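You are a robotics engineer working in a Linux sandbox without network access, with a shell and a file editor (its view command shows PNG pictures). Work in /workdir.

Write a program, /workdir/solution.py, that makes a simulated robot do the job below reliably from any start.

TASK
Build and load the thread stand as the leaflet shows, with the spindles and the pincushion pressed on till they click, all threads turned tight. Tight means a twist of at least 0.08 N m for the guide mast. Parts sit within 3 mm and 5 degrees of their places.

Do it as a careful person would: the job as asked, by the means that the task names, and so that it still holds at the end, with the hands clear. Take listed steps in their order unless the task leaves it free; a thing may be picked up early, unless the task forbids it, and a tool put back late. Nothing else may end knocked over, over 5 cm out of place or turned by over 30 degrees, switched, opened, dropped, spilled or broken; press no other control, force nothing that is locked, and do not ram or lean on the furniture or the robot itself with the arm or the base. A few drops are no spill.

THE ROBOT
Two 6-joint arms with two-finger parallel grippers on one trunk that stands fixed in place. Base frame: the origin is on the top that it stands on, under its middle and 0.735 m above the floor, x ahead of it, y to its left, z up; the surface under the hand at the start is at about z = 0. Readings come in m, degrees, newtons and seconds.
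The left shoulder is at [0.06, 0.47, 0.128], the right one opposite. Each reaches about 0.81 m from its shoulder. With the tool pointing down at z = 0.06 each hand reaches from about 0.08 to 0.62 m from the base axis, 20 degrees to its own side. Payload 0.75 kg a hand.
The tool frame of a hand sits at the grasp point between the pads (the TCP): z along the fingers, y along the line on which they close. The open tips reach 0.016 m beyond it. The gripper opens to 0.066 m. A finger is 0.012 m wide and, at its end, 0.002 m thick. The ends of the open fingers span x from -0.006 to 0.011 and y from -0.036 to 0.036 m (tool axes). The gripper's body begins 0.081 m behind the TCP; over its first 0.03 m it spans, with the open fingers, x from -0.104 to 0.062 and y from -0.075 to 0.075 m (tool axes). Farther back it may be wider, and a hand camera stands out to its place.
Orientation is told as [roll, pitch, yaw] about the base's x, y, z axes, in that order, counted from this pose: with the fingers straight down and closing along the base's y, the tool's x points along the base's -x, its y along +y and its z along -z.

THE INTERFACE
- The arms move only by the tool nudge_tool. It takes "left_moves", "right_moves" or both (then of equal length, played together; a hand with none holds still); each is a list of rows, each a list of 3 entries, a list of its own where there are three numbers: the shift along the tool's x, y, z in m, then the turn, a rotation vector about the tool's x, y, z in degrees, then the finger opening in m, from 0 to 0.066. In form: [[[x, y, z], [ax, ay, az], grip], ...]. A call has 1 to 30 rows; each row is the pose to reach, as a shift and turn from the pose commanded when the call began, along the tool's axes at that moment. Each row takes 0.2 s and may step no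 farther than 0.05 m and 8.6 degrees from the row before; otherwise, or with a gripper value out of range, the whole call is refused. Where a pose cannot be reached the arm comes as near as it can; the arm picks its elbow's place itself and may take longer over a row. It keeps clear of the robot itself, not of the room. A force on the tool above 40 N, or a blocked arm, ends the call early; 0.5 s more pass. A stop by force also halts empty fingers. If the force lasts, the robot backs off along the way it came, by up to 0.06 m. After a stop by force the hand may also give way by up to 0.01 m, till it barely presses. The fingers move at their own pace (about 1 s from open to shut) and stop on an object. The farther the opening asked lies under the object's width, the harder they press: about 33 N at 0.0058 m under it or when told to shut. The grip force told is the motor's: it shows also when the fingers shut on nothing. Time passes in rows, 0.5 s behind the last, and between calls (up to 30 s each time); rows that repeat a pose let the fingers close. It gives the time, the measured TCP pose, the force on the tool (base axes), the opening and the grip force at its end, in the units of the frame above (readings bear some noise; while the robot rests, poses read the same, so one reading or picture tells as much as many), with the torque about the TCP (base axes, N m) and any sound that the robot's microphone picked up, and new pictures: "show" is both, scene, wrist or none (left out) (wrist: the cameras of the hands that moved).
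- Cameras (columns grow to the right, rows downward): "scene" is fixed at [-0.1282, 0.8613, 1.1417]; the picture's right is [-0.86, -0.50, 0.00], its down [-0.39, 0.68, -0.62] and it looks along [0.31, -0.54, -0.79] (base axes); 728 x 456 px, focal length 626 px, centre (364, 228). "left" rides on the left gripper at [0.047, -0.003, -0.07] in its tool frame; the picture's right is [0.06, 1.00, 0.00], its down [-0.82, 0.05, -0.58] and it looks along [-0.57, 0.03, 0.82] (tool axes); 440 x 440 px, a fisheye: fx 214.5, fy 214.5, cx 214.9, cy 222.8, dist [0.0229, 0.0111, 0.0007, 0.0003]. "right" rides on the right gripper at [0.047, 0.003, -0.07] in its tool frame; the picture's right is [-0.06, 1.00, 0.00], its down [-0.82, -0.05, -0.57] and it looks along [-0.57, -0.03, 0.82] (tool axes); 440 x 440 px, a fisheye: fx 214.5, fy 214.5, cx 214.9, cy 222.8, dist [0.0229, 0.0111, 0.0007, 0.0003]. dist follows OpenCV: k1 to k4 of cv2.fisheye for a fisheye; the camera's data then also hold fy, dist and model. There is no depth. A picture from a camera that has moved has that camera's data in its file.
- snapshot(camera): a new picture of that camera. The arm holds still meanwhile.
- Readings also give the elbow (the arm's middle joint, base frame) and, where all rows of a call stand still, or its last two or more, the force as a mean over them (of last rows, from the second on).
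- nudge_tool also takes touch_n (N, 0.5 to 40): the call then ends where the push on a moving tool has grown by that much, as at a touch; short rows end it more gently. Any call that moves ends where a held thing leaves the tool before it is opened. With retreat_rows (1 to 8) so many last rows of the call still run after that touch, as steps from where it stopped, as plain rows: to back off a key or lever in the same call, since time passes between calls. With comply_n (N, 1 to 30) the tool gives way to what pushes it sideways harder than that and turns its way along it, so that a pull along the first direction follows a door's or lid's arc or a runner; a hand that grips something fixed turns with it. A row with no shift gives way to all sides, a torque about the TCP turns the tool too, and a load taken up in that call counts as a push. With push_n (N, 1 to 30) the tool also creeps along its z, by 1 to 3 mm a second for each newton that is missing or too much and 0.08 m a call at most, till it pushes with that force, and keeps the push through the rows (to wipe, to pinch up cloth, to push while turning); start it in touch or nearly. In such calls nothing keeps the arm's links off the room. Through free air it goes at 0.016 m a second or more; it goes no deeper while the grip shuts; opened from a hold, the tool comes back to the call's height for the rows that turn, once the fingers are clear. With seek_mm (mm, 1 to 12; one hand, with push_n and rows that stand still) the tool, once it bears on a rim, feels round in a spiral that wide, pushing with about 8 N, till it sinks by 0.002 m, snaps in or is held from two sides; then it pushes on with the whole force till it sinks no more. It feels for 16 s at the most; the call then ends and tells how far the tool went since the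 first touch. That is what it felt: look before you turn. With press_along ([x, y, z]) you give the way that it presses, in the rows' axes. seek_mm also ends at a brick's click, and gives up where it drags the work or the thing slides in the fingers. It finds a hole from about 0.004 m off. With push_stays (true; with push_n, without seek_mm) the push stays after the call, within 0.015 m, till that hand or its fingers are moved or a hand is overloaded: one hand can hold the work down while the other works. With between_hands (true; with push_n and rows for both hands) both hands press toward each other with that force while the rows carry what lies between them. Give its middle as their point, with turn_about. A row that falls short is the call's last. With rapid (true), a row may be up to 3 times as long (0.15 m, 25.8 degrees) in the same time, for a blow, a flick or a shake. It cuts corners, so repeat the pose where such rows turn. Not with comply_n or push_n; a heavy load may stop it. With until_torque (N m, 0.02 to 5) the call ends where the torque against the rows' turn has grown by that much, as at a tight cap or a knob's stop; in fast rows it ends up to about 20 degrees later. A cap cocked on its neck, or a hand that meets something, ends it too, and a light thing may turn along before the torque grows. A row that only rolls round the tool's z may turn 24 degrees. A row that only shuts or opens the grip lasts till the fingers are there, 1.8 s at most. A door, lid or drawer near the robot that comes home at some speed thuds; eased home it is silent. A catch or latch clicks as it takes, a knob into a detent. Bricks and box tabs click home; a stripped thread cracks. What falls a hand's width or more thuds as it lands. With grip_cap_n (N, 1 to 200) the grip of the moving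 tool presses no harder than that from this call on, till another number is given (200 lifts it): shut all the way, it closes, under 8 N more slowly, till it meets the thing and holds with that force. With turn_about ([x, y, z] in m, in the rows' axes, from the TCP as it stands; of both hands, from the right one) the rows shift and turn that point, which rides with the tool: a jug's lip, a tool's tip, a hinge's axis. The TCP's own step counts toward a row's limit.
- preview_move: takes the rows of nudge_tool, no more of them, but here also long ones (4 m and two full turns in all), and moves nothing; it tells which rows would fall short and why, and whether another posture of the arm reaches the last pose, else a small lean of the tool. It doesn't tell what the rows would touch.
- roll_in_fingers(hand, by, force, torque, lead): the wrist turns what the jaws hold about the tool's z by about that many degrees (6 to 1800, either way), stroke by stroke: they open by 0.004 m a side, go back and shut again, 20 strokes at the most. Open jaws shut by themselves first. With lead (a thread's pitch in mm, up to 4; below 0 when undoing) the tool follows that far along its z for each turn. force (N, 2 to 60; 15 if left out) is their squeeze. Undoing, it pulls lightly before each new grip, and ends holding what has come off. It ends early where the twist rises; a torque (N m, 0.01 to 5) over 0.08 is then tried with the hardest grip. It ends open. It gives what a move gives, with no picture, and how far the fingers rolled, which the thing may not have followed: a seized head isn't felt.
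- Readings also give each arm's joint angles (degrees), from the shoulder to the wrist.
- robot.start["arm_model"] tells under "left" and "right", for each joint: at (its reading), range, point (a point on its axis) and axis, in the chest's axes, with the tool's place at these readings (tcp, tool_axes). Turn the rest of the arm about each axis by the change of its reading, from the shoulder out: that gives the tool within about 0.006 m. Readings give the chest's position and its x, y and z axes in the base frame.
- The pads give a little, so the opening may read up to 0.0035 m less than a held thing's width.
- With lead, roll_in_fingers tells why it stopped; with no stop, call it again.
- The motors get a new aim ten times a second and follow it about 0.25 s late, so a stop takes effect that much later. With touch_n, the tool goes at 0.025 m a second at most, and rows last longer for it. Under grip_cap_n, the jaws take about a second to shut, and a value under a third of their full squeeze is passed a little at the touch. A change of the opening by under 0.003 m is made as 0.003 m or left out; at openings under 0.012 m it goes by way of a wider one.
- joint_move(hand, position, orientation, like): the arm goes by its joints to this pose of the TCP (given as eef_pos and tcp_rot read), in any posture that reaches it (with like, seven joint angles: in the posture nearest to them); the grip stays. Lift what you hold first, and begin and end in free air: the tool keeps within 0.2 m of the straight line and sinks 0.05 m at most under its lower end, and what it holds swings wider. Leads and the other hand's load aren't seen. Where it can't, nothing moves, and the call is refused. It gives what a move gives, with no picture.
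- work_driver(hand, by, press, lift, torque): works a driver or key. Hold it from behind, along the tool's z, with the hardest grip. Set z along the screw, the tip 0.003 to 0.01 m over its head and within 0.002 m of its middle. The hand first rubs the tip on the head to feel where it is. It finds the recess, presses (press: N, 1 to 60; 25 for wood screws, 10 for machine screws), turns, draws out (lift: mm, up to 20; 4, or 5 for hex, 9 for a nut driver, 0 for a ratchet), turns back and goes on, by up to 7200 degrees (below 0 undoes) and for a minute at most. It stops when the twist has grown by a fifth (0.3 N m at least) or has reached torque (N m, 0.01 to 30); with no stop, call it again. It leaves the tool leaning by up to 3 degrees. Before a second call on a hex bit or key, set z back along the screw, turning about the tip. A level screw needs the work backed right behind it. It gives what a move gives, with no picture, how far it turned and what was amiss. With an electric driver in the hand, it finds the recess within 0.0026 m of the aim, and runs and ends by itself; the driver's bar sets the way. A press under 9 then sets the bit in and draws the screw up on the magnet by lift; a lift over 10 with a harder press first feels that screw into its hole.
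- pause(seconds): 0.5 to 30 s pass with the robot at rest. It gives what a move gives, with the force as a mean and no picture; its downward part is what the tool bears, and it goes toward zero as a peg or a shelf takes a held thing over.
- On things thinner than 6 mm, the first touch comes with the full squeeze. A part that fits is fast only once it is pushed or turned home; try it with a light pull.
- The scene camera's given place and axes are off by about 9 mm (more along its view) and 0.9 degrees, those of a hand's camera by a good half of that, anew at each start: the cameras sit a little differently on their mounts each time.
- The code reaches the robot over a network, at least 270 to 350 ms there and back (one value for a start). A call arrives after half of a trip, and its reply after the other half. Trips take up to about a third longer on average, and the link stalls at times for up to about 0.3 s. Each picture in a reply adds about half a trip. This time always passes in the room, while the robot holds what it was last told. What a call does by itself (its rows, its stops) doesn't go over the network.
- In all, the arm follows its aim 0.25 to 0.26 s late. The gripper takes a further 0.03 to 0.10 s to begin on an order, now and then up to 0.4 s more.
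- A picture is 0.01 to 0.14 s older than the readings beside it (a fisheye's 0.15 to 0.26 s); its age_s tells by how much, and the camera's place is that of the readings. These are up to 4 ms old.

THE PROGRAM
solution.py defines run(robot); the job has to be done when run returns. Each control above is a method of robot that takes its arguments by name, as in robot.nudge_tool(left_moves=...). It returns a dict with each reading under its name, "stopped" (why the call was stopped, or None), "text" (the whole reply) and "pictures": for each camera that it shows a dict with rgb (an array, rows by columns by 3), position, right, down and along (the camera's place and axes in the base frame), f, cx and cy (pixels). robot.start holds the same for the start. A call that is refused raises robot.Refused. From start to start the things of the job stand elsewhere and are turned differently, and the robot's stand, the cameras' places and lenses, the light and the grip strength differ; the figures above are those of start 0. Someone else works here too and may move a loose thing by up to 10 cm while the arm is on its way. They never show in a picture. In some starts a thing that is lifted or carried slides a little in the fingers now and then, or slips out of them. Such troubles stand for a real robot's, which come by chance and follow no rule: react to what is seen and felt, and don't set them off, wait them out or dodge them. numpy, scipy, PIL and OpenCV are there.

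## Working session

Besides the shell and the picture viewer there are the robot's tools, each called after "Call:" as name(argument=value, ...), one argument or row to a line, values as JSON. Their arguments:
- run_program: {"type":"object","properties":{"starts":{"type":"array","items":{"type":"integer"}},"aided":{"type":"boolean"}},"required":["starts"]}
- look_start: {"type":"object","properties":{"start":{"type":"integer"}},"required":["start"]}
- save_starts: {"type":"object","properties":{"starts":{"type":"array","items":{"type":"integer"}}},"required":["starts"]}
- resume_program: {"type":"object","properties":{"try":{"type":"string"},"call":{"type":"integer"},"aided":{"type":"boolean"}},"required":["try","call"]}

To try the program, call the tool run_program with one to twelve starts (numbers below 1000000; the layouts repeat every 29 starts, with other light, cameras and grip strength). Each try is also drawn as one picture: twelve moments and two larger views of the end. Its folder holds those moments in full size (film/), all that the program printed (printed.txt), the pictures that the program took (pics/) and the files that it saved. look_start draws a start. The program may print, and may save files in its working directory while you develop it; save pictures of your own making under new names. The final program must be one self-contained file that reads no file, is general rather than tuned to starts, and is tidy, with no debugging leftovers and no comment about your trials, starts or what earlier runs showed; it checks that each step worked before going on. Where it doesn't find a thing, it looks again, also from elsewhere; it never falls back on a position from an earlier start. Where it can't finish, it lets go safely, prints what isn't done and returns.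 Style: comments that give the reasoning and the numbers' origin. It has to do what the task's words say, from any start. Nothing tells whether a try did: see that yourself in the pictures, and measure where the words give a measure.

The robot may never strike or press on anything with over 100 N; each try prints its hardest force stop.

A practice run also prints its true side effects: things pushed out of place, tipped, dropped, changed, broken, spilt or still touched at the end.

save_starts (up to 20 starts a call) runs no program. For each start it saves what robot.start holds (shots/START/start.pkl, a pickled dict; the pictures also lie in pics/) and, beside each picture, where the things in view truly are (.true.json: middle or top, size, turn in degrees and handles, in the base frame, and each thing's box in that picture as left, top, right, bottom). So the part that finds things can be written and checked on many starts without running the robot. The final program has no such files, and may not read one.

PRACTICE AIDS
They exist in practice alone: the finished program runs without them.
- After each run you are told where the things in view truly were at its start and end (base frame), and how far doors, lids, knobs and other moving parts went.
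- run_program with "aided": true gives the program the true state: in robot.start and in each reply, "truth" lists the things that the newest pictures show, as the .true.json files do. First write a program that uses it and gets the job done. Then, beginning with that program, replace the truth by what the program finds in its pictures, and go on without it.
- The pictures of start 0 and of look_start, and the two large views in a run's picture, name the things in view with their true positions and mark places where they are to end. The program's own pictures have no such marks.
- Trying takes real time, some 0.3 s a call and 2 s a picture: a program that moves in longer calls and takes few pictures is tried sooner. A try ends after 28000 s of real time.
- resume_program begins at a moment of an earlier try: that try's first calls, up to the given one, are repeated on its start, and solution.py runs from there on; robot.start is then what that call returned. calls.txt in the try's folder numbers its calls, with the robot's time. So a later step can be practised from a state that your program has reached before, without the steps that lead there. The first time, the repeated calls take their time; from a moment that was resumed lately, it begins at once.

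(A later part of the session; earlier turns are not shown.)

Call:
run_program(
  starts=[0,1,3,4,7,8,10,13],
  aided=true,
)

```text
start 0: the program ran to its end; ended at 1137 s after 588 calls; force stops 0; side effects: none; picture: runs/037_start0/film.png
truly, at the start (base frame, m): thread stand base middle [0.399, -0.003, 0.024], turned -179.0 degrees; cone holder middle [0.347, 0.147, 0.024], turned -18.0 degrees; quilting thread cone middle [0.502, -0.246, 0.042], turned -2.0 degrees; large metal bobbin middle [0.36, -0.21, 0.015], turned 90.0 degrees; cone holder middle [0.375, 0.33, 0.024], turned 90.0 degrees; quilting thread cone middle [0.441, -0.126, 0.042], turned 126.0 degrees; large metal bobbin middle [0.32, -0.332, 0.015], turned 13.0 degrees; cone holder middle [0.317, 0.207, 0.024], turned 81.0 degrees; quilting thread cone middle [0.545, -0.391, 0.039], turned -48.0 degrees; large metal bobbin middle [0.369, -0.124, 0.015], turned 166.0 degrees; thread guide bar middle [0.304, 0.413, 0.014], turned -76.0 degrees; steel spindle middle [0.47, 0.375, 0.058], turned 90.0 degrees; steel spindle middle [0.47, 0.33, 0.058], turned 90.0 degrees; steel spindle middle [0.47, 0.285, 0.058], turned 90.0 degrees; guide mast middle [0.47, 0.42, 0.088], turned 90.0 degrees; guide mast middle [0.47, 0.24, 0.088], turned 90.0 degrees
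truly, at the end (base frame, m): thread stand base middle [0.294, 0.131, 0.024], turned 88.0 degrees; cone holder middle [0.459, 0.14, 0.024], turned -27.0 degrees; quilting thread cone middle [0.502, -0.246, 0.042], turned -2.0 degrees; large metal bobbin middle [0.36, -0.21, 0.015], turned 90.0 degrees; cone holder middle [0.375, 0.33, 0.024], turned 90.0 degrees; quilting thread cone middle [0.441, -0.126, 0.042], turned 126.0 degrees; large metal bobbin middle [0.32, -0.332, 0.015], turned 13.0 degrees; cone holder middle [0.379, 0.422, 0.024], turned 80.0 degrees; quilting thread cone middle [0.545, -0.391, 0.039], turned -46.0 degrees; large metal bobbin middle [0.369, -0.124, 0.015], turned 166.0 degrees; thread guide bar middle [0.304, 0.413, 0.014], turned -76.0 degrees; steel spindle middle [0.292, 0.063, 0.058], turned 56.0 degrees; steel spindle middle [0.294, 0.131, 0.058], turned 91.0 degrees; steel spindle middle [0.335, 0.158, 0.027], turned 116.0 degrees; guide mast middle [0.244, 0.022, 0.098], turned -98.0 degrees; guide mast middle [0.25, 0.242, 0.098], turned 92.0 degrees
mast: the robot refused a move: row 1 steps farther than a row can; nothing moved
mast: the base is no longer where it was
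DROP mast 195 [488 485 304]
mast: the mast slipped out of the left hand
DROP mast 303 [545 350 208]
mast: the mast slipped out of the left hand
DROP spindle 433 [470 279 129]
spindle: the spindle slipped out of the left hand
DROP spindle 523 [321 133 143]
spindle: the spindle slipped out of the left hand
DONE
calls 586

start 1: the program ran to its end; ended at 1134 s after 441 calls; force stops 0; side effects: none; picture: runs/037_start1/film.png
truly, at the start (base frame, m): thread stand base middle [0.472, 0.054, 0.024], turned 84.0 degrees; cone holder middle [0.389, 0.351, 0.024], turned -32.0 degrees; quilting thread cone middle [0.523, -0.275, 0.042], turned -44.0 degrees; large metal bobbin middle [0.314, -0.218, 0.015], turned -43.0 degrees; cone holder middle [0.395, 0.454, 0.024], turned -85.0 degrees; quilting thread cone middle [0.502, -0.144, 0.042], turned -80.0 degrees; large metal bobbin middle [0.348, -0.292, 0.015], turned -85.0 degrees; cone holder middle [0.56, 0.402, 0.021], turned 169.0 degrees; quilting thread cone middle [0.383, -0.472, 0.033], turned -101.0 degrees; large metal bobbin middle [0.312, -0.16, 0.015], turned 162.0 degrees; thread guide bar middle [0.211, 0.151, 0.014], turned 81.0 degrees; steel spindle middle [0.47, 0.375, 0.058], turned 90.0 degrees; steel spindle middle [0.47, 0.33, 0.058], turned 90.0 degrees; steel spindle middle [0.47, 0.285, 0.058], turned 90.0 degrees; guide mast middle [0.47, 0.42, 0.088], turned 90.0 degrees; guide mast middle [0.47, 0.24, 0.088], turned 90.0 degrees
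truly, at the end (base frame, m): thread stand base middle [0.336, 0.149, 0.024], turned 90.0 degrees; cone holder middle [0.389, 0.351, 0.024], turned -32.0 degrees; quilting thread cone middle [0.523, -0.275, 0.042], turned -44.0 degrees; large metal bobbin middle [0.314, -0.218, 0.015], turned -43.0 degrees; cone holder middle [0.395, 0.454, 0.024], turned -85.0 degrees; quilting thread cone middle [0.502, -0.144, 0.042], turned -80.0 degrees; large metal bobbin middle [0.348, -0.292, 0.015], turned -85.0 degrees; cone holder middle [0.56, 0.402, 0.021], turned 168.0 degrees; quilting thread cone middle [0.383, -0.472, 0.033], turned -101.0 degrees; large metal bobbin middle [0.312, -0.16, 0.015], turned 162.0 degrees; thread guide bar middle [0.211, 0.151, 0.014], turned 81.0 degrees; steel spindle middle [0.336, 0.081, 0.058], turned 59.0 degrees; steel spindle middle [0.467, 0.33, 0.058], turned 90.0 degrees; steel spindle middle [0.336, 0.149, 0.058], turned 123.0 degrees; guide mast middle [0.475, 0.551, 0.011], turned -173.0 degrees; guide mast middle [0.289, 0.039, 0.098], turned 91.0 degrees
DROP mast 124 [475 501 197]
mast: the mast slipped out of the left hand
mast: no mast is found
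mast: the mast lies otherwise than it seemed
mast: the mast is no longer where it was
mast: the mast is no longer where it was
mast: the mast lies otherwise than it seemed
mast: the mast is no longer where it was
GAVE UP the mast is no longer where it was
DROP spindle 321 [470 275 131]
spindle: the spindle slipped out of the left hand
DROP spindle 404 [468 275  99]
DONE
calls 440

start 3: the program ran to its end; ended at 1606 s after 668 calls; force stops 0; side effects: none; picture: runs/037_start3/film.png
truly, at the start (base frame, m): thread stand base middle [0.38, 0.05, 0.024], turned -90.0 degrees; cone holder middle [0.405, 0.416, 0.024], turned 72.0 degrees; quilting thread cone middle [0.451, -0.47, 0.033], turned 84.0 degrees; large metal bobbin middle [0.327, -0.177, 0.015], turned 62.0 degrees; cone holder middle [0.342, 0.257, 0.024], turned -73.0 degrees; quilting thread cone middle [0.511, 0.086, 0.042], turned 54.0 degrees; large metal bobbin middle [0.358, -0.294, 0.015], turned -152.0 degrees; cone holder middle [0.531, 0.435, 0.024], turned -178.0 degrees; quilting thread cone middle [0.497, -0.316, 0.042], turned 164.0 degrees; large metal bobbin middle [0.359, -0.368, 0.015], turned 177.0 degrees; thread guide bar middle [0.249, 0.126, 0.014], turned 105.0 degrees; steel spindle middle [0.47, 0.375, 0.058], turned 90.0 degrees; steel spindle middle [0.47, 0.33, 0.058], turned 90.0 degrees; steel spindle middle [0.47, 0.285, 0.058], turned 90.0 degrees; guide mast middle [0.47, 0.42, 0.088], turned 90.0 degrees; guide mast middle [0.47, 0.24, 0.088], turned 90.0 degrees
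truly, at the end (base frame, m): thread stand base middle [0.338, 0.207, 0.024], turned -77.0 degrees; cone holder middle [0.405, 0.417, 0.024], turned 72.0 degrees; quilting thread cone middle [0.451, -0.47, 0.033], turned 84.0 degrees; large metal bobbin middle [0.327, -0.176, 0.015], turned 62.0 degrees; cone holder middle [0.321, 0.419, 0.024], turned -43.0 degrees; quilting thread cone middle [0.511, 0.087, 0.042], turned 54.0 degrees; large metal bobbin middle [0.358, -0.293, 0.015], turned -152.0 degrees; cone holder middle [0.531, 0.436, 0.024], turned -178.0 degrees; quilting thread cone middle [0.497, -0.315, 0.042], turned 164.0 degrees; large metal bobbin middle [0.359, -0.367, 0.015], turned 177.0 degrees; thread guide bar middle [0.249, 0.127, 0.014], turned 105.0 degrees; steel spindle middle [0.467, 0.375, 0.058], turned 89.0 degrees; steel spindle middle [0.338, 0.207, 0.058], turned 132.0 degrees; steel spindle middle [0.323, 0.274, 0.058], turned 115.0 degrees; guide mast middle [0.435, 0.321, 0.038], turned 78.0 degrees; guide mast middle [0.359, 0.325, 0.098], turned 68.0 degrees
DROP mast 116 [359 324 172]
mast: the mast slipped out of the left hand
mast: the mast doesn't go on
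mast: the mast doesn't go on
mast: the mast doesn't go on
mast: the mast lies otherwise than it seemed
DROP mast 429 [407 321  85]
mast: the mast slipped out of the left hand
mast: no mast is found
mast: the mast lies otherwise than it seemed
mast: the mast is no longer where it was
mast: the mast is no longer where it was
GAVE UP the mast is no longer where it was
DROP spindle 543 [470 283 107]
DROP spindle 634 [468 330 109]
DONE
calls 667

start 4: the program ran to its end; ended at 3194 s after 974 calls; force stops 0; side effects: none; picture: runs/037_start4/film.png
truly, at the start (base frame, m): thread stand base middle [0.38, 0.05, 0.024], turned -90.0 degrees; cone holder middle [0.388, 0.336, 0.024], turned -87.0 degrees; quilting thread cone middle [0.446, -0.465, 0.033], turned 110.0 degrees; large metal bobbin middle [0.347, -0.378, 0.015], turned 7.0 degrees; cone holder middle [0.436, 0.492, 0.02], turned -64.0 degrees; quilting thread cone middle [0.494, -0.021, 0.042], turned -147.0 degrees; large metal bobbin middle [0.321, -0.111, 0.015], turned -1.0 degrees; cone holder middle [0.368, 0.234, 0.024], turned -155.0 degrees; quilting thread cone middle [0.432, -0.34, 0.042], turned 3.0 degrees; large metal bobbin middle [0.348, -0.218, 0.015], turned -172.0 degrees; thread guide bar middle [0.224, 0.317, 0.014], turned -137.0 degrees; steel spindle middle [0.47, 0.375, 0.058], turned 90.0 degrees; steel spindle middle [0.47, 0.33, 0.058], turned 90.0 degrees; steel spindle middle [0.47, 0.285, 0.058], turned 90.0 degrees; guide mast middle [0.47, 0.42, 0.088], turned 90.0 degrees; guide mast middle [0.47, 0.24, 0.088], turned 90.0 degrees
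truly, at the end (base frame, m): thread stand base middle [0.291, 0.17, 0.024], turned -103.0 degrees; cone holder middle [0.388, 0.336, 0.024], turned -87.0 degrees; quilting thread cone middle [0.446, -0.465, 0.033], turned 110.0 degrees; large metal bobbin middle [0.347, -0.378, 0.015], turned 6.0 degrees; cone holder middle [0.436, 0.493, 0.02], turned -65.0 degrees; quilting thread cone middle [0.494, -0.021, 0.042], turned -147.0 degrees; large metal bobbin middle [0.321, -0.111, 0.015], turned -1.0 degrees; cone holder middle [0.369, 0.441, 0.024], turned -94.0 degrees; quilting thread cone middle [0.432, -0.34, 0.042], turned 3.0 degrees; large metal bobbin middle [0.348, -0.218, 0.015], turned -173.0 degrees; thread guide bar middle [0.224, 0.317, 0.014], turned -137.0 degrees; steel spindle middle [0.306, 0.237, 0.058], turned -27.0 degrees; steel spindle middle [0.291, 0.17, 0.058], turned -50.0 degrees; steel spindle middle [0.451, 0.254, 0.035], turned 144.0 degrees; guide mast middle [0.127, 0.123, 0.007], turned -30.0 degrees; guide mast middle [0.362, 0.267, 0.098], turned 92.0 degrees
DROP mast 121 [365 249 196]
mast: the mast slipped out of the left hand
mast: the mast is no longer where it was
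mast: the mast is no longer where it was
mast: the mast is no longer where it was
mast: no mast is found
mast: the mast is no longer where it was
mast: the mast is no longer where it was
GAVE UP the mast is no longer where it was
DROP spindle 386 [515 322 168]
spindle: the spindle slipped out of the left hand
spindle: the spindle doesn't go on
DROP spindle 668 [289 164 105]
spindle: the spindle slipped out of the left hand
spindle: the spindle is no longer where it was
spindle: no hand can move the spindle as it seems to lie
DONE
calls 973

start 7: the program ran to its end; ended at 1015 s after 533 calls; force stops 0; side effects: none; picture: runs/037_start7/film.png
truly, at the start (base frame, m): thread stand base middle [0.383, -0.002, 0.024], turned -90.0 degrees; cone holder middle [0.398, 0.271, 0.024], turned -176.0 degrees; quilting thread cone middle [0.54, -0.392, 0.042], turned 128.0 degrees; large metal bobbin middle [0.314, -0.18, 0.015], turned -162.0 degrees; cone holder middle [0.358, 0.17, 0.024], turned -12.0 degrees; quilting thread cone middle [0.517, -0.168, 0.042], turned 48.0 degrees; large metal bobbin middle [0.337, -0.35, 0.015], turned -178.0 degrees; cone holder middle [0.541, 0.319, 0.024], turned -88.0 degrees; quilting thread cone middle [0.399, -0.45, 0.038], turned 78.0 degrees; large metal bobbin middle [0.35, -0.307, 0.015], turned 47.0 degrees; thread guide bar middle [0.226, 0.26, 0.014], turned 118.0 degrees; steel spindle middle [0.474, 0.323, 0.058], turned 90.0 degrees; steel spindle middle [0.474, 0.278, 0.058], turned 90.0 degrees; steel spindle middle [0.474, 0.233, 0.058], turned 90.0 degrees; guide mast middle [0.474, 0.368, 0.088], turned 90.0 degrees; guide mast middle [0.474, 0.188, 0.088], turned 90.0 degrees
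truly, at the end (base frame, m): thread stand base middle [0.261, 0.171, 0.024], turned -91.0 degrees; cone holder middle [0.398, 0.272, 0.024], turned -176.0 degrees; quilting thread cone middle [0.54, -0.392, 0.042], turned 128.0 degrees; large metal bobbin middle [0.314, -0.18, 0.015], turned -162.0 degrees; cone holder middle [0.362, 0.363, 0.024], turned -3.0 degrees; quilting thread cone middle [0.516, -0.168, 0.042], turned 48.0 degrees; large metal bobbin middle [0.337, -0.35, 0.015], turned -178.0 degrees; cone holder middle [0.541, 0.319, 0.024], turned -88.0 degrees; quilting thread cone middle [0.399, -0.45, 0.038], turned 78.0 degrees; large metal bobbin middle [0.35, -0.306, 0.015], turned 47.0 degrees; thread guide bar middle [0.121, 0.182, 0.005], turned 90.0 degrees; steel spindle middle [0.261, 0.171, 0.058], turned 56.0 degrees; steel spindle middle [0.471, 0.278, 0.058], turned 55.0 degrees; steel spindle middle [0.262, 0.239, 0.058], turned 64.0 degrees; guide mast middle [0.309, 0.28, 0.098], turned 65.0 degrees; guide mast middle [0.306, 0.06, 0.098], turned -174.0 degrees
DROP mast 150 [314 266 169]
DROP mast 251 [443 220 237]
mast: the mast slipped out of the left hand
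mast: the base is no longer where it was
DROP spindle 394 [471 275 203]
spindle: the spindle slipped out of the left hand
DROP spindle 469 [469 464 158]
spindle: the spindle slipped out of the left hand
DONE
calls 532

start 8: the program ran to its end; ended at 980 s after 514 calls; force stops 0; side effects: none; picture: runs/037_start8/film.png
truly, at the start (base frame, m): thread stand base middle [0.38, -0.05, 0.024], turned -90.0 degrees; cone holder middle [0.351, 0.153, 0.024], turned -76.0 degrees; quilting thread cone middle [0.546, -0.329, 0.042], turned 176.0 degrees; large metal bobbin middle [0.36, -0.31, 0.015], turned 90.0 degrees; cone holder middle [0.548, 0.332, 0.024], turned 172.0 degrees; quilting thread cone middle [0.505, -0.133, 0.042], turned 7.0 degrees; large metal bobbin middle [0.32, -0.436, 0.015], turned 170.0 degrees; cone holder middle [0.373, 0.216, 0.024], turned 7.0 degrees; quilting thread cone middle [0.428, -0.495, 0.039], turned -15.0 degrees; large metal bobbin middle [0.336, -0.252, 0.015], turned 67.0 degrees; thread guide bar middle [0.212, 0.276, 0.014], turned 136.0 degrees; steel spindle middle [0.47, 0.275, 0.058], turned 90.0 degrees; steel spindle middle [0.47, 0.23, 0.058], turned 90.0 degrees; steel spindle middle [0.47, 0.185, 0.058], turned 90.0 degrees; guide mast middle [0.47, 0.32, 0.088], turned 90.0 degrees; guide mast middle [0.47, 0.14, 0.088], turned 90.0 degrees
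truly, at the end (base frame, m): thread stand base middle [0.271, 0.175, 0.024], turned -90.0 degrees; cone holder middle [0.374, 0.341, 0.024], turned -74.0 degrees; quilting thread cone middle [0.546, -0.328, 0.042], turned 176.0 degrees; large metal bobbin middle [0.36, -0.31, 0.015], turned 90.0 degrees; cone holder middle [0.548, 0.333, 0.024], turned 172.0 degrees; quilting thread cone middle [0.505, -0.132, 0.042], turned 7.0 degrees; large metal bobbin middle [0.32, -0.436, 0.015], turned 170.0 degrees; cone holder middle [0.395, 0.28, 0.024], turned 68.0 degrees; quilting thread cone middle [0.428, -0.496, 0.039], turned -15.0 degrees; large metal bobbin middle [0.336, -0.252, 0.015], turned 67.0 degrees; thread guide bar middle [0.133, 0.179, 0.005], turned 89.0 degrees; steel spindle middle [0.278, 0.259, 0.061], turned 13.0 degrees; steel spindle middle [0.469, 0.231, 0.058], turned 90.0 degrees; steel spindle middle [0.469, 0.186, 0.058], turned 90.0 degrees; guide mast middle [0.428, 0.436, 0.012], turned -171.0 degrees; guide mast middle [0.318, 0.285, 0.098], turned 90.0 degrees
DROP mast 188 [363 306 198]
mast: the mast slipped out of the left hand
mast: the mast is no longer where it was
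mast: the mast lies otherwise than it seemed
mast: the mast is no longer where it was
mast: the mast lies otherwise than it seemed
mast: the mast is no longer where it was
mast: the mast is no longer where it was
GAVE UP the mast is no longer where it was
DROP spindle 340 [277 238 133]
spindle: the spindle slipped out of the left hand
spindle: the spindle isn't fast
spindle: the spindle isn't fast
spindle: the spindle isn't in its place
spindle: the spindle isn't fast
spindle: the spindle isn't fast
GAVE UP the spindle isn't fast
calls 513

start 10: the program ran to its end; ended at 1232 s after 511 calls; force stops 3, the hardest at 48 N; side effects: none; picture: runs/037_start10/film.png
truly, at the start (base frame, m): thread stand base middle [0.38, 0.05, 0.024], turned -90.0 degrees; cone holder middle [0.332, 0.347, 0.024], turned 109.0 degrees; quilting thread cone middle [0.538, -0.367, 0.042], turned -4.0 degrees; large metal bobbin middle [0.311, -0.337, 0.015], turned -46.0 degrees; cone holder middle [0.345, 0.256, 0.024], turned 52.0 degrees; quilting thread cone middle [0.503, 0.049, 0.042], turned -158.0 degrees; large metal bobbin middle [0.377, -0.372, 0.015], turned -33.0 degrees; cone holder middle [0.372, 0.459, 0.024], turned -132.0 degrees; quilting thread cone middle [0.57, -0.199, 0.038], turned -3.0 degrees; large metal bobbin middle [0.316, -0.128, 0.015], turned -45.0 degrees; thread guide bar middle [0.255, 0.154, 0.014], turned 78.0 degrees; steel spindle middle [0.47, 0.375, 0.058], turned 90.0 degrees; steel spindle middle [0.47, 0.33, 0.058], turned 90.0 degrees; steel spindle middle [0.47, 0.285, 0.058], turned 90.0 degrees; guide mast middle [0.47, 0.42, 0.088], turned 90.0 degrees; guide mast middle [0.47, 0.24, 0.088], turned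 90.0 degrees
truly, at the end (base frame, m): thread stand base middle [0.301, 0.134, 0.024], turned -25.0 degrees; cone holder middle [0.33, 0.345, 0.024], turned 109.0 degrees; quilting thread cone middle [0.538, -0.367, 0.042], turned -3.0 degrees; large metal bobbin middle [0.311, -0.337, 0.015], turned -46.0 degrees; cone holder middle [0.293, 0.244, 0.024], turned 163.0 degrees; quilting thread cone middle [0.503, 0.049, 0.042], turned -158.0 degrees; large metal bobbin middle [0.377, -0.372, 0.015], turned -33.0 degrees; cone holder middle [0.372, 0.459, 0.024], turned -132.0 degrees; quilting thread cone middle [0.57, -0.199, 0.038], turned -2.0 degrees; large metal bobbin middle [0.316, -0.128, 0.015], turned -45.0 degrees; thread guide bar middle [0.124, 0.042, 0.005], turned 106.0 degrees; steel spindle middle [0.316, 0.428, 0.013], turned 129.0 degrees; steel spindle middle [0.468, 0.331, 0.058], turned 90.0 degrees; steel spindle middle [0.242, 0.158, 0.058], turned 140.0 degrees; guide mast middle [0.42, 0.26, 0.016], turned 14.0 degrees; guide mast middle [0.421, 0.129, 0.098], turned 96.0 degrees
DROP mast 124 [227 231 183]
mast: the left hand was stopped: stopped in row 8 (left hand): the force on the tool passed its limit at 48 N (the readings are from after the stop); the commanded pose is now the measured one
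mast: the mast can't be made out in the left hand
mast: the mast can't be made out in the left hand
mast: the mast can't be made out in the left hand
mast: the mast can't be made out in the left hand
mast: the left hand was stopped: stopped in row 2 (left hand): the force on the tool passed its limit at 43 N (the readings are from after the stop); the commanded pose is now the measured one
GAVE UP the left hand was stopped: stopped in row 2 (left hand): the force on the tool passed its limit at 43 N (the readings are from after the stop); the commanded pose is now the measured one
DROP mast 182 [415 132 207]
mast: the mast slipped out of the left hand
DROP spindle 285 [240 168 120]
spindle: the spindle slipped out of the left hand
spindle: the left hand was stopped: stopped in row 4 (left hand): the force on the tool passed its limit at 44 N (the readings are from after the stop); the commanded pose is now the measured one
spindle: the spindle slipped out of the left hand
spindle: the spindle isn't fast
spindle: the spindle isn't fast
spindle: the spindle isn't fast
GAVE UP the spindle isn't fast
calls 510

start 13: the program ran to its end; ended at 1662 s after 820 calls; force stops 0; side effects: none; picture: runs/037_start13/film.png
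truly, at the start (base frame, m): thread stand base middle [0.378, 0.065, 0.024], turned -90.0 degrees; cone holder middle [0.34, 0.505, 0.021], turned 117.0 degrees; quilting thread cone middle [0.397, -0.328, 0.042], turned -121.0 degrees; large metal bobbin middle [0.339, -0.191, 0.015], turned 4.0 degrees; cone holder middle [0.557, 0.464, 0.021], turned 151.0 degrees; quilting thread cone middle [0.494, 0.023, 0.042], turned 73.0 degrees; large metal bobbin middle [0.36, -0.255, 0.015], turned 90.0 degrees; cone holder middle [0.344, 0.277, 0.024], turned 125.0 degrees; quilting thread cone middle [0.549, -0.336, 0.042], turned -115.0 degrees; large metal bobbin middle [0.316, -0.292, 0.015], turned -153.0 degrees; thread guide bar middle [0.249, 0.288, 0.014], turned -75.0 degrees; steel spindle middle [0.466, 0.39, 0.058], turned 90.0 degrees; steel spindle middle [0.466, 0.345, 0.058], turned 90.0 degrees; steel spindle middle [0.467, 0.3, 0.058], turned 90.0 degrees; guide mast middle [0.466, 0.435, 0.088], turned 90.0 degrees; guide mast middle [0.467, 0.255, 0.088], turned 90.0 degrees
truly, at the end (base frame, m): thread stand base middle [0.295, 0.172, 0.024], turned -90.0 degrees; cone holder middle [0.34, 0.505, 0.021], turned 115.0 degrees; quilting thread cone middle [0.397, -0.328, 0.042], turned -121.0 degrees; large metal bobbin middle [0.34, -0.191, 0.015], turned 4.0 degrees; cone holder middle [0.558, 0.464, 0.02], turned 152.0 degrees; quilting thread cone middle [0.494, 0.022, 0.042], turned 73.0 degrees; large metal bobbin middle [0.36, -0.255, 0.015], turned 90.0 degrees; cone holder middle [0.349, 0.376, 0.024], turned 143.0 degrees; quilting thread cone middle [0.549, -0.336, 0.042], turned -115.0 degrees; large metal bobbin middle [0.316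, -0.293, 0.015], turned -153.0 degrees; thread guide bar middle [0.146, 0.179, 0.005], turned -91.0 degrees; steel spindle middle [0.295, 0.172, 0.058], turned -158.0 degrees; steel spindle middle [0.324, 0.14, 0.027], turned 31.0 degrees; steel spindle middle [0.294, 0.24, 0.058], turned 101.0 degrees; guide mast middle [0.343, 0.062, 0.098], turned 61.0 degrees; guide mast middle [0.341, 0.282, 0.098], turned 92.0 degrees
DROP mast 148 [335 284 188]
mast: the mast slipped out of the left hand
DROP mast 289 [119  39 199]
mast: the mast slipped out of the left hand
DROP spindle 414 [457 302 116]
DROP spindle 470 [288 175 106]
spindle: the spindle slipped out of the left hand
spindle: the spindle isn't in its place
spindle: the spindle is no longer where it was
DONE
calls 819
```

```bash
cd /workdir; cat tr.sh; grep -n "TROUBLE" runs/037_start0/trace.txt | head -3; L=$(grep -n "TROUBLE" runs/037_start0/trace.txt | head -1 | cut -d: -f1); sed -n "$((L-14)),$((L+25))p" runs/037_start0/trace.txt | cut -c1-260 | grep -v "learn"
```

```text
#!/bin/bash
# tr.sh run from to [all]: notes between two call numbers
awk -v a=$2 -v b=$3 -v all=$4 '/^[0-9]/{n=$1} n>=a && n<=b { if ($0 ~ /^  # learn/ && all!="all" && all!="learn") next; if ($0 ~ /^  #/) {sub(/^  # /,""); print n": "$0} else if (all=="all" || all=="calls" && $2!="snapshot" || $0 ~ /STOP/) print }' /workdir/runs/$1/trace.txt | sed 's/nudge_tool //; s/_moves.:/:/g; s/  */ /g; s/\[ /[/g' | cut -c1-${W:-190}
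240:  # TROUBLE the robot refused a move: row 1 steps farther than a row can; nothing moved
256:  # TROUBLE the base is no longer where it was
373:  # TROUBLE the mast slipped out of the left hand
117 nudge_tool {'right_moves': 5} t226.7 [507.9 -52.9  44.6] [1.5, 14.5, -115.5] F[-3.9, -2.5, 1.3] T[0.1, -0.08, 0.01] w21.1 f0  
118 nudge_tool {'right_moves': 1} t227.8 [507.7 -54.7  42.3] [1.6, 13.9, -115.4] F[-1.3, -1.6, -1.2] T[0.05, 0.06, 0.01] w21.1 f0  
119 nudge_tool {'right_moves': 1} t228.8 [508.  -53.8  42.6] [1.7, 14.1, -115.4] F[0.0, 0.0, 0.3] T[-0.12, 0.13, 0.02] w21.1 f0  
120 nudge_tool {'right_moves': 1} t229.9 [508.5 -51.7  43.1] [1.5, 14.8, -115.5] F[5.3, 4.7, 1.3] T[-0.19, 0.11, 0.01] w21.1 f0  
121 nudge_tool {'right_moves': 1} t231.0 [507.8 -53.2  40.4] [1.6, 14.4, -115.5] F[7.5, 7.5, 1.1] T[-0.14, 0.22, -0.03] w21.1 f0  
  # handle right [0.32 0.03 0.27]
122 nudge_tool {'left_moves': 1} t232.4 [292.9  43.4  40.2] [0.6, 2.4, 4.6] F[-1.2, 1.3, 0.0] T[-0.23, -0.16, 0.02] w7.8 f33  
123 nudge_tool {'right_moves': 1} t233.7 [506.1 -52.7  39.6] [1.5, 14.2, -115.4] F[-4.9, -4.1, -0.1] T[0.09, -0.16, 0.0] w5.1 f32  
124 nudge_tool {'left_moves': 30, 'right_moves': 30} t237.0 [286.   90.5  40. ] [-0.4, 2.3, -11.7] F[6.8, -13.3, -0.7] T[0.24, 0.08, -0.01] w7.8 f34  right hand out of reach, approached as far as the arm can: row 12 (row 12: joint 6 at its end (1 is at the sho
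  # TROUBLE the robot refused a move: row 1 steps farther than a row can; nothing moved
  # checkpoint trouble0_124 124
125 nudge_tool {'left_moves': 1} t238.7 [288.   93.7  39.2] [-0.1, 2.1, -11.5] F[5.1, -8.2, -2.2] T[-0.07, 0.07, 0.05] w22.6 f0  
126 nudge_tool {'left_moves': 3} t240.2 [286.7  95.5  46.6] [0.3, 2.5, -11.5] F[1.1, 0.2, -4.9] T[-0.22, -0.13, -0.01] w22.6 f0  
127 nudge_tool {'right_moves': 1} t241.5 [470.8 -56.   39.9] [1.7, 15.1, -129.1] F[7.1, 6.9, -2.5] T[0.16, -0.09, 0.09] w20.3 f0  
128 nudge_tool {'right_moves': 6} t243.5 [470.2 -57.2  80.1] [1.8, 15.7, -129.1] F[0.2, -0.2, -4.3] T[0.14, -0.1, 0.08] w20.3 f0  
  # slide to [276. 128.] 90.00000000000001 [] 0.003533415060080376
129 nudge_tool {'right_moves': 30} t254.3 [ 339.1 -360.5  264.7] [-0.4, -1.0, 2.5] F[5.7, 3.1, 2.2] T[0.01, -0.22, -0.02] w20.3 f0  
130 nudge_tool {'left_moves': 13} t257.8 [291.6  43.9 102.4] [0.8, 2.3, 3.9] F[1.3, -1.2, 3.7] T[0.2, 0.14, -0.02] w22.6 f0  
131 snapshot {'camera': 'left'}   
  # TROUBLE the base is no longer where it was
  # checkpoint trouble0_131 131
132 nudge_tool {'left_moves': 1} t260.1 [291.3  44.4 100. ] [1.1, 2.4, 3.9] F[-1.7, 3.4, 0.7] T[-0.08, -0.01, -0.01] w37.4 f0  
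133 nudge_tool {'right_moves': 1} t261.4 [ 338.  -360.9  264.7] [-0.4, -0.9, 2.5] F[3.7, 2.7, 0.7] T[0.03, -0.18, -0.01] w35.1 f0  
134 nudge_tool {'left_moves': 30} t268.6 [333.7  67.7 146.9] [9.9, 6.6, -118.8] F[6.2, -11.1, 0.8] T[0.03, 0.1, 0.06] w65.5 f0  
135 nudge_tool {'left_moves': 13} t272.0 [352.6  82.9 152.7] [0.4, 18.0, -176.1] F[5.3, -10.8, 1.6] T[0.17, 0.16, 0.11] w65.5 f0  
136 snapshot {'camera': 'left'}   
```

```bash
cd /workdir && for s in 1 8 3; do echo == $s; grep -E "^  # (found|sight|TROUBLE|aside|pick|put down|DROP|fetch|checkpoint trouble)" runs/037_start$s/trace.txt | awk '/DROP/{f=1} f' | grep -v "merit 0\.[0-3]" | cut -c1-110 | uniq | head -${N:-48}; done
```

```text
== 1
  # DROP
  # TROUBLE the mast slipped out of the left hand
  # checkpoint trouble0_124 124
  # found mast [531.15 347.2   16.  ] tilt 90 merit 0.49
  # found mast [557.94  91.39   7.  ] tilt 90 merit 0.78
  # fetch mast left 0.6/0.4
  # sight rack [-1.52 -3.37  0.  ] tilt 0 merit 0.85
  # sight rack [0.43 0.39 0.  ] tilt 0 merit 0.84
  # pick mast left [-0.19  0.05  0.21] lean 0
  # TROUBLE no mast is found
  # checkpoint trouble1_256 256
  # found mast [478.05 539.07  11.83] tilt 93 merit 0.84
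  # found mast [478.16 539.57  11.83] tilt 93 merit 0.84
  # fetch mast None inf/0.1
  # aside mast left [478.16 539.57  11.83] [360. 540.   0.] 3.3
  # sight mast [ -2.52 -14.92   0.39] tilt 94 merit 0.55
  # TROUBLE the mast lies otherwise than it seemed
  # checkpoint trouble1_266 266
  # fetch mast None inf/0.0
  # aside mast left [475.64 524.65  12.22] [440. 540.   0.] 2.9
  # sight mast [0.17 7.5  0.  ] tilt 94 merit 0.79
  # TROUBLE the mast is no longer where it was
  # checkpoint trouble1_272 272
  # found mast [478.   537.57  11.83] tilt 93 merit 0.81
  # found mast [479.05 539.03  11.83] tilt 93 merit 0.80
  # fetch mast None inf/0.1
  # aside mast left [479.05 539.03  11.83] [440. 540.   0.] 2.8
  # sight mast [-2.21 -5.93  0.3 ] tilt 93 merit 0.59
  # TROUBLE the mast is no longer where it was
  # checkpoint trouble1_286 286
  # found mast [369.87 280.17  35.22] tilt 94 merit 0.73
  # found mast [477.66 542.    11.83] tilt 93 merit 0.72
  # found mast [477.16 542.1   11.83] tilt 93 merit 0.74
  # fetch mast None inf/0.0
  # aside mast left [477.16 542.1   11.83] [400. 540.   0.] 3.4
  # sight mast [ -0.47 -13.49   0.39] tilt 94 merit 0.60
  # TROUBLE the mast lies otherwise than it seemed
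  # checkpoint trouble1_299 299
  # fetch mast None inf/0.0
  # aside mast left [476.69 528.61  12.22] [480. 520.   0.] 2.7
  # sight mast [-0.86  3.04  0.  ] tilt 94 merit 0.70
  # TROUBLE the mast is no longer where it was
  # checkpoint trouble1_305 305
  # fetch spindle left 0.2/0.1
  # sight rack [-0.02  0.29  0.  ] tilt 0 merit 0.87
  # sight rack [-0.   -0.19  0.  ] tilt 0 merit 0.80
  # pick spindle left [ 0.   -1.12  0.03] lean 0
  # DROP
== 8
  # DROP
  # TROUBLE the mast slipped out of the left hand
  # checkpoint trouble0_188 188
  # found mast [490.05 409.    12.52] tilt 86 merit 0.48
  # found mast [431.32 432.35  12.22] tilt 94 merit 0.73
  # found mast [430.78 430.77  12.22] tilt 94 merit 0.69
  # fetch mast left 1.5/0.0
  # sight rack [-0.45 -1.93  0.  ] tilt 0 merit 0.85
  # sight rack [-0.04  0.22  0.  ] tilt 0 merit 0.82
  # pick mast left [ 0.09  0.04 -0.17] lean 0
  # fetch mast None inf/0.2
  # aside mast left [430.78 430.77  12.22] [400. 440.   0.] 2.6
  # sight mast [ -0.36 -10.54   0.66] tilt 94 merit 0.65
  # TROUBLE the mast is no longer where it was
  # checkpoint trouble1_269 269
  # found mast [431.51 428.34  12.52] tilt 94 merit 0.84
  # found mast [432.13 431.07  12.22] tilt 94 merit 0.82
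  # fetch mast None inf/0.3
  # aside mast left [432.13 431.07  12.22] [400. 440.   0.] 3.2
  # sight mast [ -2.34 -10.28   0.66] tilt 94 merit 0.55
  # sight mast [ 1.31 -6.13  0.09] tilt 95 merit 0.68
  # TROUBLE the mast lies otherwise than it seemed
  # checkpoint trouble1_283 283
  # fetch mast None inf/0.2
  # aside mast left [431.11 414.65  12.96] [400. 440.   0.] 3.0
  # sight mast [-1.06  7.77 -0.09] tilt 94 merit 0.73
  # TROUBLE the mast is no longer where it was
  # checkpoint trouble1_289 289
  # found mast [433.01 432.71  12.22] tilt 94 merit 0.77
  # found mast [432.8  431.19  12.22] tilt 94 merit 0.77
  # fetch mast None inf/0.2
  # aside mast left [432.8  431.19  12.22] [440. 440.   0.] 2.8
  # sight mast [ -1.5  -11.9    0.66] tilt 94 merit 0.55
  # TROUBLE the mast lies otherwise than it seemed
  # checkpoint trouble1_300 300
  # fetch mast None inf/0.2
  # aside mast left [431.29 419.28  12.87] [360. 440.   0.] 3.4
  # sight mast [-0.3   4.6  -0.35] tilt 94 merit 0.82
  # TROUBLE the mast is no longer where it was
  # checkpoint trouble1_306 306
  # found mast [432.5  432.5   12.22] tilt 94 merit 0.60
  # found mast [432.97 431.98  12.22] tilt 94 merit 0.70
  # fetch mast None inf/0.2
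  # aside mast left [432.97 431.98  12.22] [440. 440.   0.] 2.7
  # sight mast [-3.24 -8.63  0.66] tilt 94 merit 0.68
  # TROUBLE the mast is no longer where it was
  # checkpoint trouble1_319 319
  # fetch spindle left 0.1/0.0
== 3
  # DROP
  # TROUBLE the mast slipped out of the left hand
  # checkpoint trouble0_116 116
  # found mast [425.67 322.22  38.01] tilt 96 merit 0.72
  # found mast [430.07 320.39  38.36] tilt 84 merit 0.86
  # fetch mast left 0.2/0.0
  # sight rack [-0.66 -1.69  0.  ] tilt 0 merit 0.81
  # sight rack [ 0.39 -0.02  0.  ] tilt 0 merit 0.78
  # pick mast left [-0.55 -0.45 -0.37] lean 0
  # TROUBLE the mast doesn't go on
  # checkpoint trouble0_209 209
  # TROUBLE the mast doesn't go on
  # checkpoint trouble0_271 271
  # TROUBLE the mast doesn't go on
  # checkpoint trouble0_341 341
  # fetch mast None inf/0.5
  # aside mast left [430.07 320.39  38.36] [355.48 577.25   7.  ] 3.3
  # sight mast [1.86 4.88 0.55] tilt 84 merit 0.57
  # sight mast [-14.94   1.33  -1.39] tilt 84 merit 0.48
  # TROUBLE the mast lies otherwise than it seemed
  # checkpoint trouble1_409 409
  # fetch mast None inf/0.5
  # aside mast left [416.99 326.6   37.52] [355.48 577.25   7.  ] 2.9
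  # sight mast [ 3.   -0.05  0.  ] tilt 84 merit 0.78
  # sight mast [-13.45   1.13  -0.81] tilt 85 merit 0.64
  # pick mast left [0.36 0.27 4.35] lean 31
  # DROP
  # TROUBLE the mast slipped out of the left hand
  # checkpoint trouble1_429 429
  # found mast [425.3  324.92  38.01] tilt 84 merit 0.76
  # found mast [360.29 344.98  30.  ] tilt 90 merit 0.43
  # found mast [311.39  85.55  30.  ] tilt 90 merit 0.42
  # found mast [264.39 180.57  16.  ] tilt 90 merit 0.41
  # found mast [406.65 330.63  35.63] tilt 84 merit 0.56
  # found mast [392.94 336.46  33.58] tilt 83 merit 0.40
  # found mast [384.43 338.39  32.9 ] tilt 84 merit 0.46
  # found mast [394.06 335.38  33.58] tilt 83 merit 0.42
  # found mast [392.94 336.46  33.58] tilt 83 merit 0.40
  # TROUBLE no mast is found
  # checkpoint trouble1_480 480
  # found mast [369.7  340.34  32.19] tilt 84 merit 0.81
  # found mast [392.86 332.72  34.37] tilt 96 merit 0.56
  # fetch mast None inf/0.5
  # aside mast left [392.86 332.72  34.37] [157.25 204.52   7.  ] 4.5
  # sight mast [-17.31   4.89  -1.32] tilt 96 merit 0.88
  # TROUBLE the mast lies otherwise than it seemed
  # checkpoint trouble1_492 492
  # fetch mast None inf/0.5
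```

```bash
cd /workdir && cat mont.py | head -20; ls runs/037_start1/ov_02[6-9]* runs/037_start8/ov_02[6-9]* runs/037_start3/ov_04[0-2]* runs/037_start4/ov_0[12]*mast* | tr '\n' ' '; W=120 ./tr.sh 037_start1 262 272 calls
```

```text
import sys,cv2,numpy as np,glob
def mont(files,out='v/m.png',cols=3,scale=1.5,crop=None,flip=True):
    ims=[]
    for f in files:
        im=cv2.imread(f)
        if flip and im.shape[0]==440: im=im[::-1,::-1]
        if crop: im=im[crop[1]:crop[3],crop[0]:crop[2]]
        im=cv2.resize(im,None,fx=scale,fy=scale,interpolation=cv2.INTER_CUBIC)
        cv2.putText(im,f.split('/')[-1][:-4],(5,20),0,0.6,(0,255,255),2)
        ims.append(im)
    h=max(i.shape[0] for i in ims); w=max(i.shape[1] for i in ims)
    ims=[cv2.copyMakeBorder(i,0,h-i.shape[0],0,w-i.shape[1],0) for i in ims]
    while len(ims)%cols: ims.append(np.zeros_like(ims[0]))
    cv2.imwrite(out,np.vstack([np.hstack(ims[i:i+cols]) for i in range(0,len(ims),cols)]))
if __name__=='__main__':
    mont(sys.argv[3:],cols=int(sys.argv[1]),scale=float(sys.argv[2]))
runs/037_start1/ov_0265_mast.jpg runs/037_start1/ov_0270_mast.jpg runs/037_start1/ov_0272_mast.jpg runs/037_start1/ov_0284_mast.jpg runs/037_start1/ov_0286_mast.jpg runs/037_start1/ov_0298_mast.jpg runs/037_start3/ov_0406_mast.jpg runs/037_start3/ov_0408_mast.jpg runs/037_start3/ov_0413_mast.jpg runs/037_start3/ov_0415_mast.jpg runs/037_start4/ov_0118_mast.jpg runs/037_start4/ov_0125_mast.jpg runs/037_start4/ov_0127_mast.jpg runs/037_start4/ov_0149_mast.jpg runs/037_start4/ov_0229_mast.jpg runs/037_start4/ov_0231_mast.jpg runs/037_start4/ov_0240_mast.jpg runs/037_start4/ov_0242_mast.jpg runs/037_start4/ov_0275_mast.jpg runs/037_start4/ov_0285_mast.jpg runs/037_start8/ov_0267_mast.jpg runs/037_start8/ov_0269_mast.jpg runs/037_start8/ov_0280_mast.jpg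 runs/037_start8/ov_0282_mast.jpg runs/037_start8/ov_0287_mast.jpg runs/037_start8/ov_0289_mast.jpg runs/037_start8/ov_0299_mast.jpg 262 {'left: 12} t733.2 [436.8 575.6 138.9] [0.1, -16.8, -43.1] F[7.2, 3.0, 0.2] T[0.0, 0.2, -0.07] w65.6 f0 
263: found mast [478.16 539.57 11.83] tilt 93 merit 0.84
263: fetch mast None inf/0.1
263: aside mast left [478.16 539.57 11.83] [360. 540. 0.] 3.3
264 {'left: 23} t746.9 [470.4 549.5 70.4] [-2.3, -47.5, -93.4] F[-0.1, 0.1, 1.7] T[-0.2, 0.09, -0.07] w28.8 f0 
265: sight mast [-2.52 -14.92 0.39] tilt 94 merit 0.55
266 {'left: 1} t748.7 [469.7 549.2 69.9] [-2.3, -47.5, -93.4] F[8.3, 4.9, -2.2] T[0.0, 0.16, -0.13] w28.8 f0 
266: TROUBLE the mast lies otherwise than it seemed
266: checkpoint trouble1_266 266
267 {'left: 1} t750.0 [469.5 549. 70.4] [-2.2, -47.5, -93.5] F[8.7, 5.4, -3.0] T[-0.03, 0.16, -0.15] w43.6 f0 
268 {'right: 1} t751.0 [342.3 -356.1 266.4] [1.6, -0.8, -3.3] F[-0.1, -0.8, 0.1] T[-0.01, 0.0, 0.0] w66.0 f0 
268: fetch mast None inf/0.0
268: aside mast left [475.64 524.65 12.22] [440. 540. 0.] 2.9
269 {'left: 15} t758.1 [471.2 535.4 73.7] [-16.1, -46.8, -83.0] F[1.1, 0.4, 2.8] T[-0.19, 0.1, -0.06] w28.8 f0 
270: sight mast [0.17 7.5 0. ] tilt 94 merit 0.79
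271 {'left: 6} t761.0 [469.4 540.8 37.4] [-17.2, -46.9, -82.9] F[-7.4, -4.2, 0.8] T[0.02, 0.02, -0.04] w28.8 f0 
272: sight mast [-0.47 -16.38 0.66] tilt 94 merit 0.25
272: TROUBLE the mast is no longer where it was
272: checkpoint trouble1_272 272
```

```bash
cd /workdir && python3 mont.py 3 0.55 runs/037_start1/ov_0265_mast.jpg runs/037_start1/ov_0270_mast.jpg runs/037_start1/ov_0272_mast.jpg runs/037_start8/ov_0267_mast.jpg runs/037_start8/ov_0269_mast.jpg runs/037_start3/ov_0408_mast.jpg runs/037_start4/ov_0149_mast.jpg runs/037_start4/ov_0229_mast.jpg runs/037_start4/ov_0231_mast.jpg
```

```text
(no output)
```

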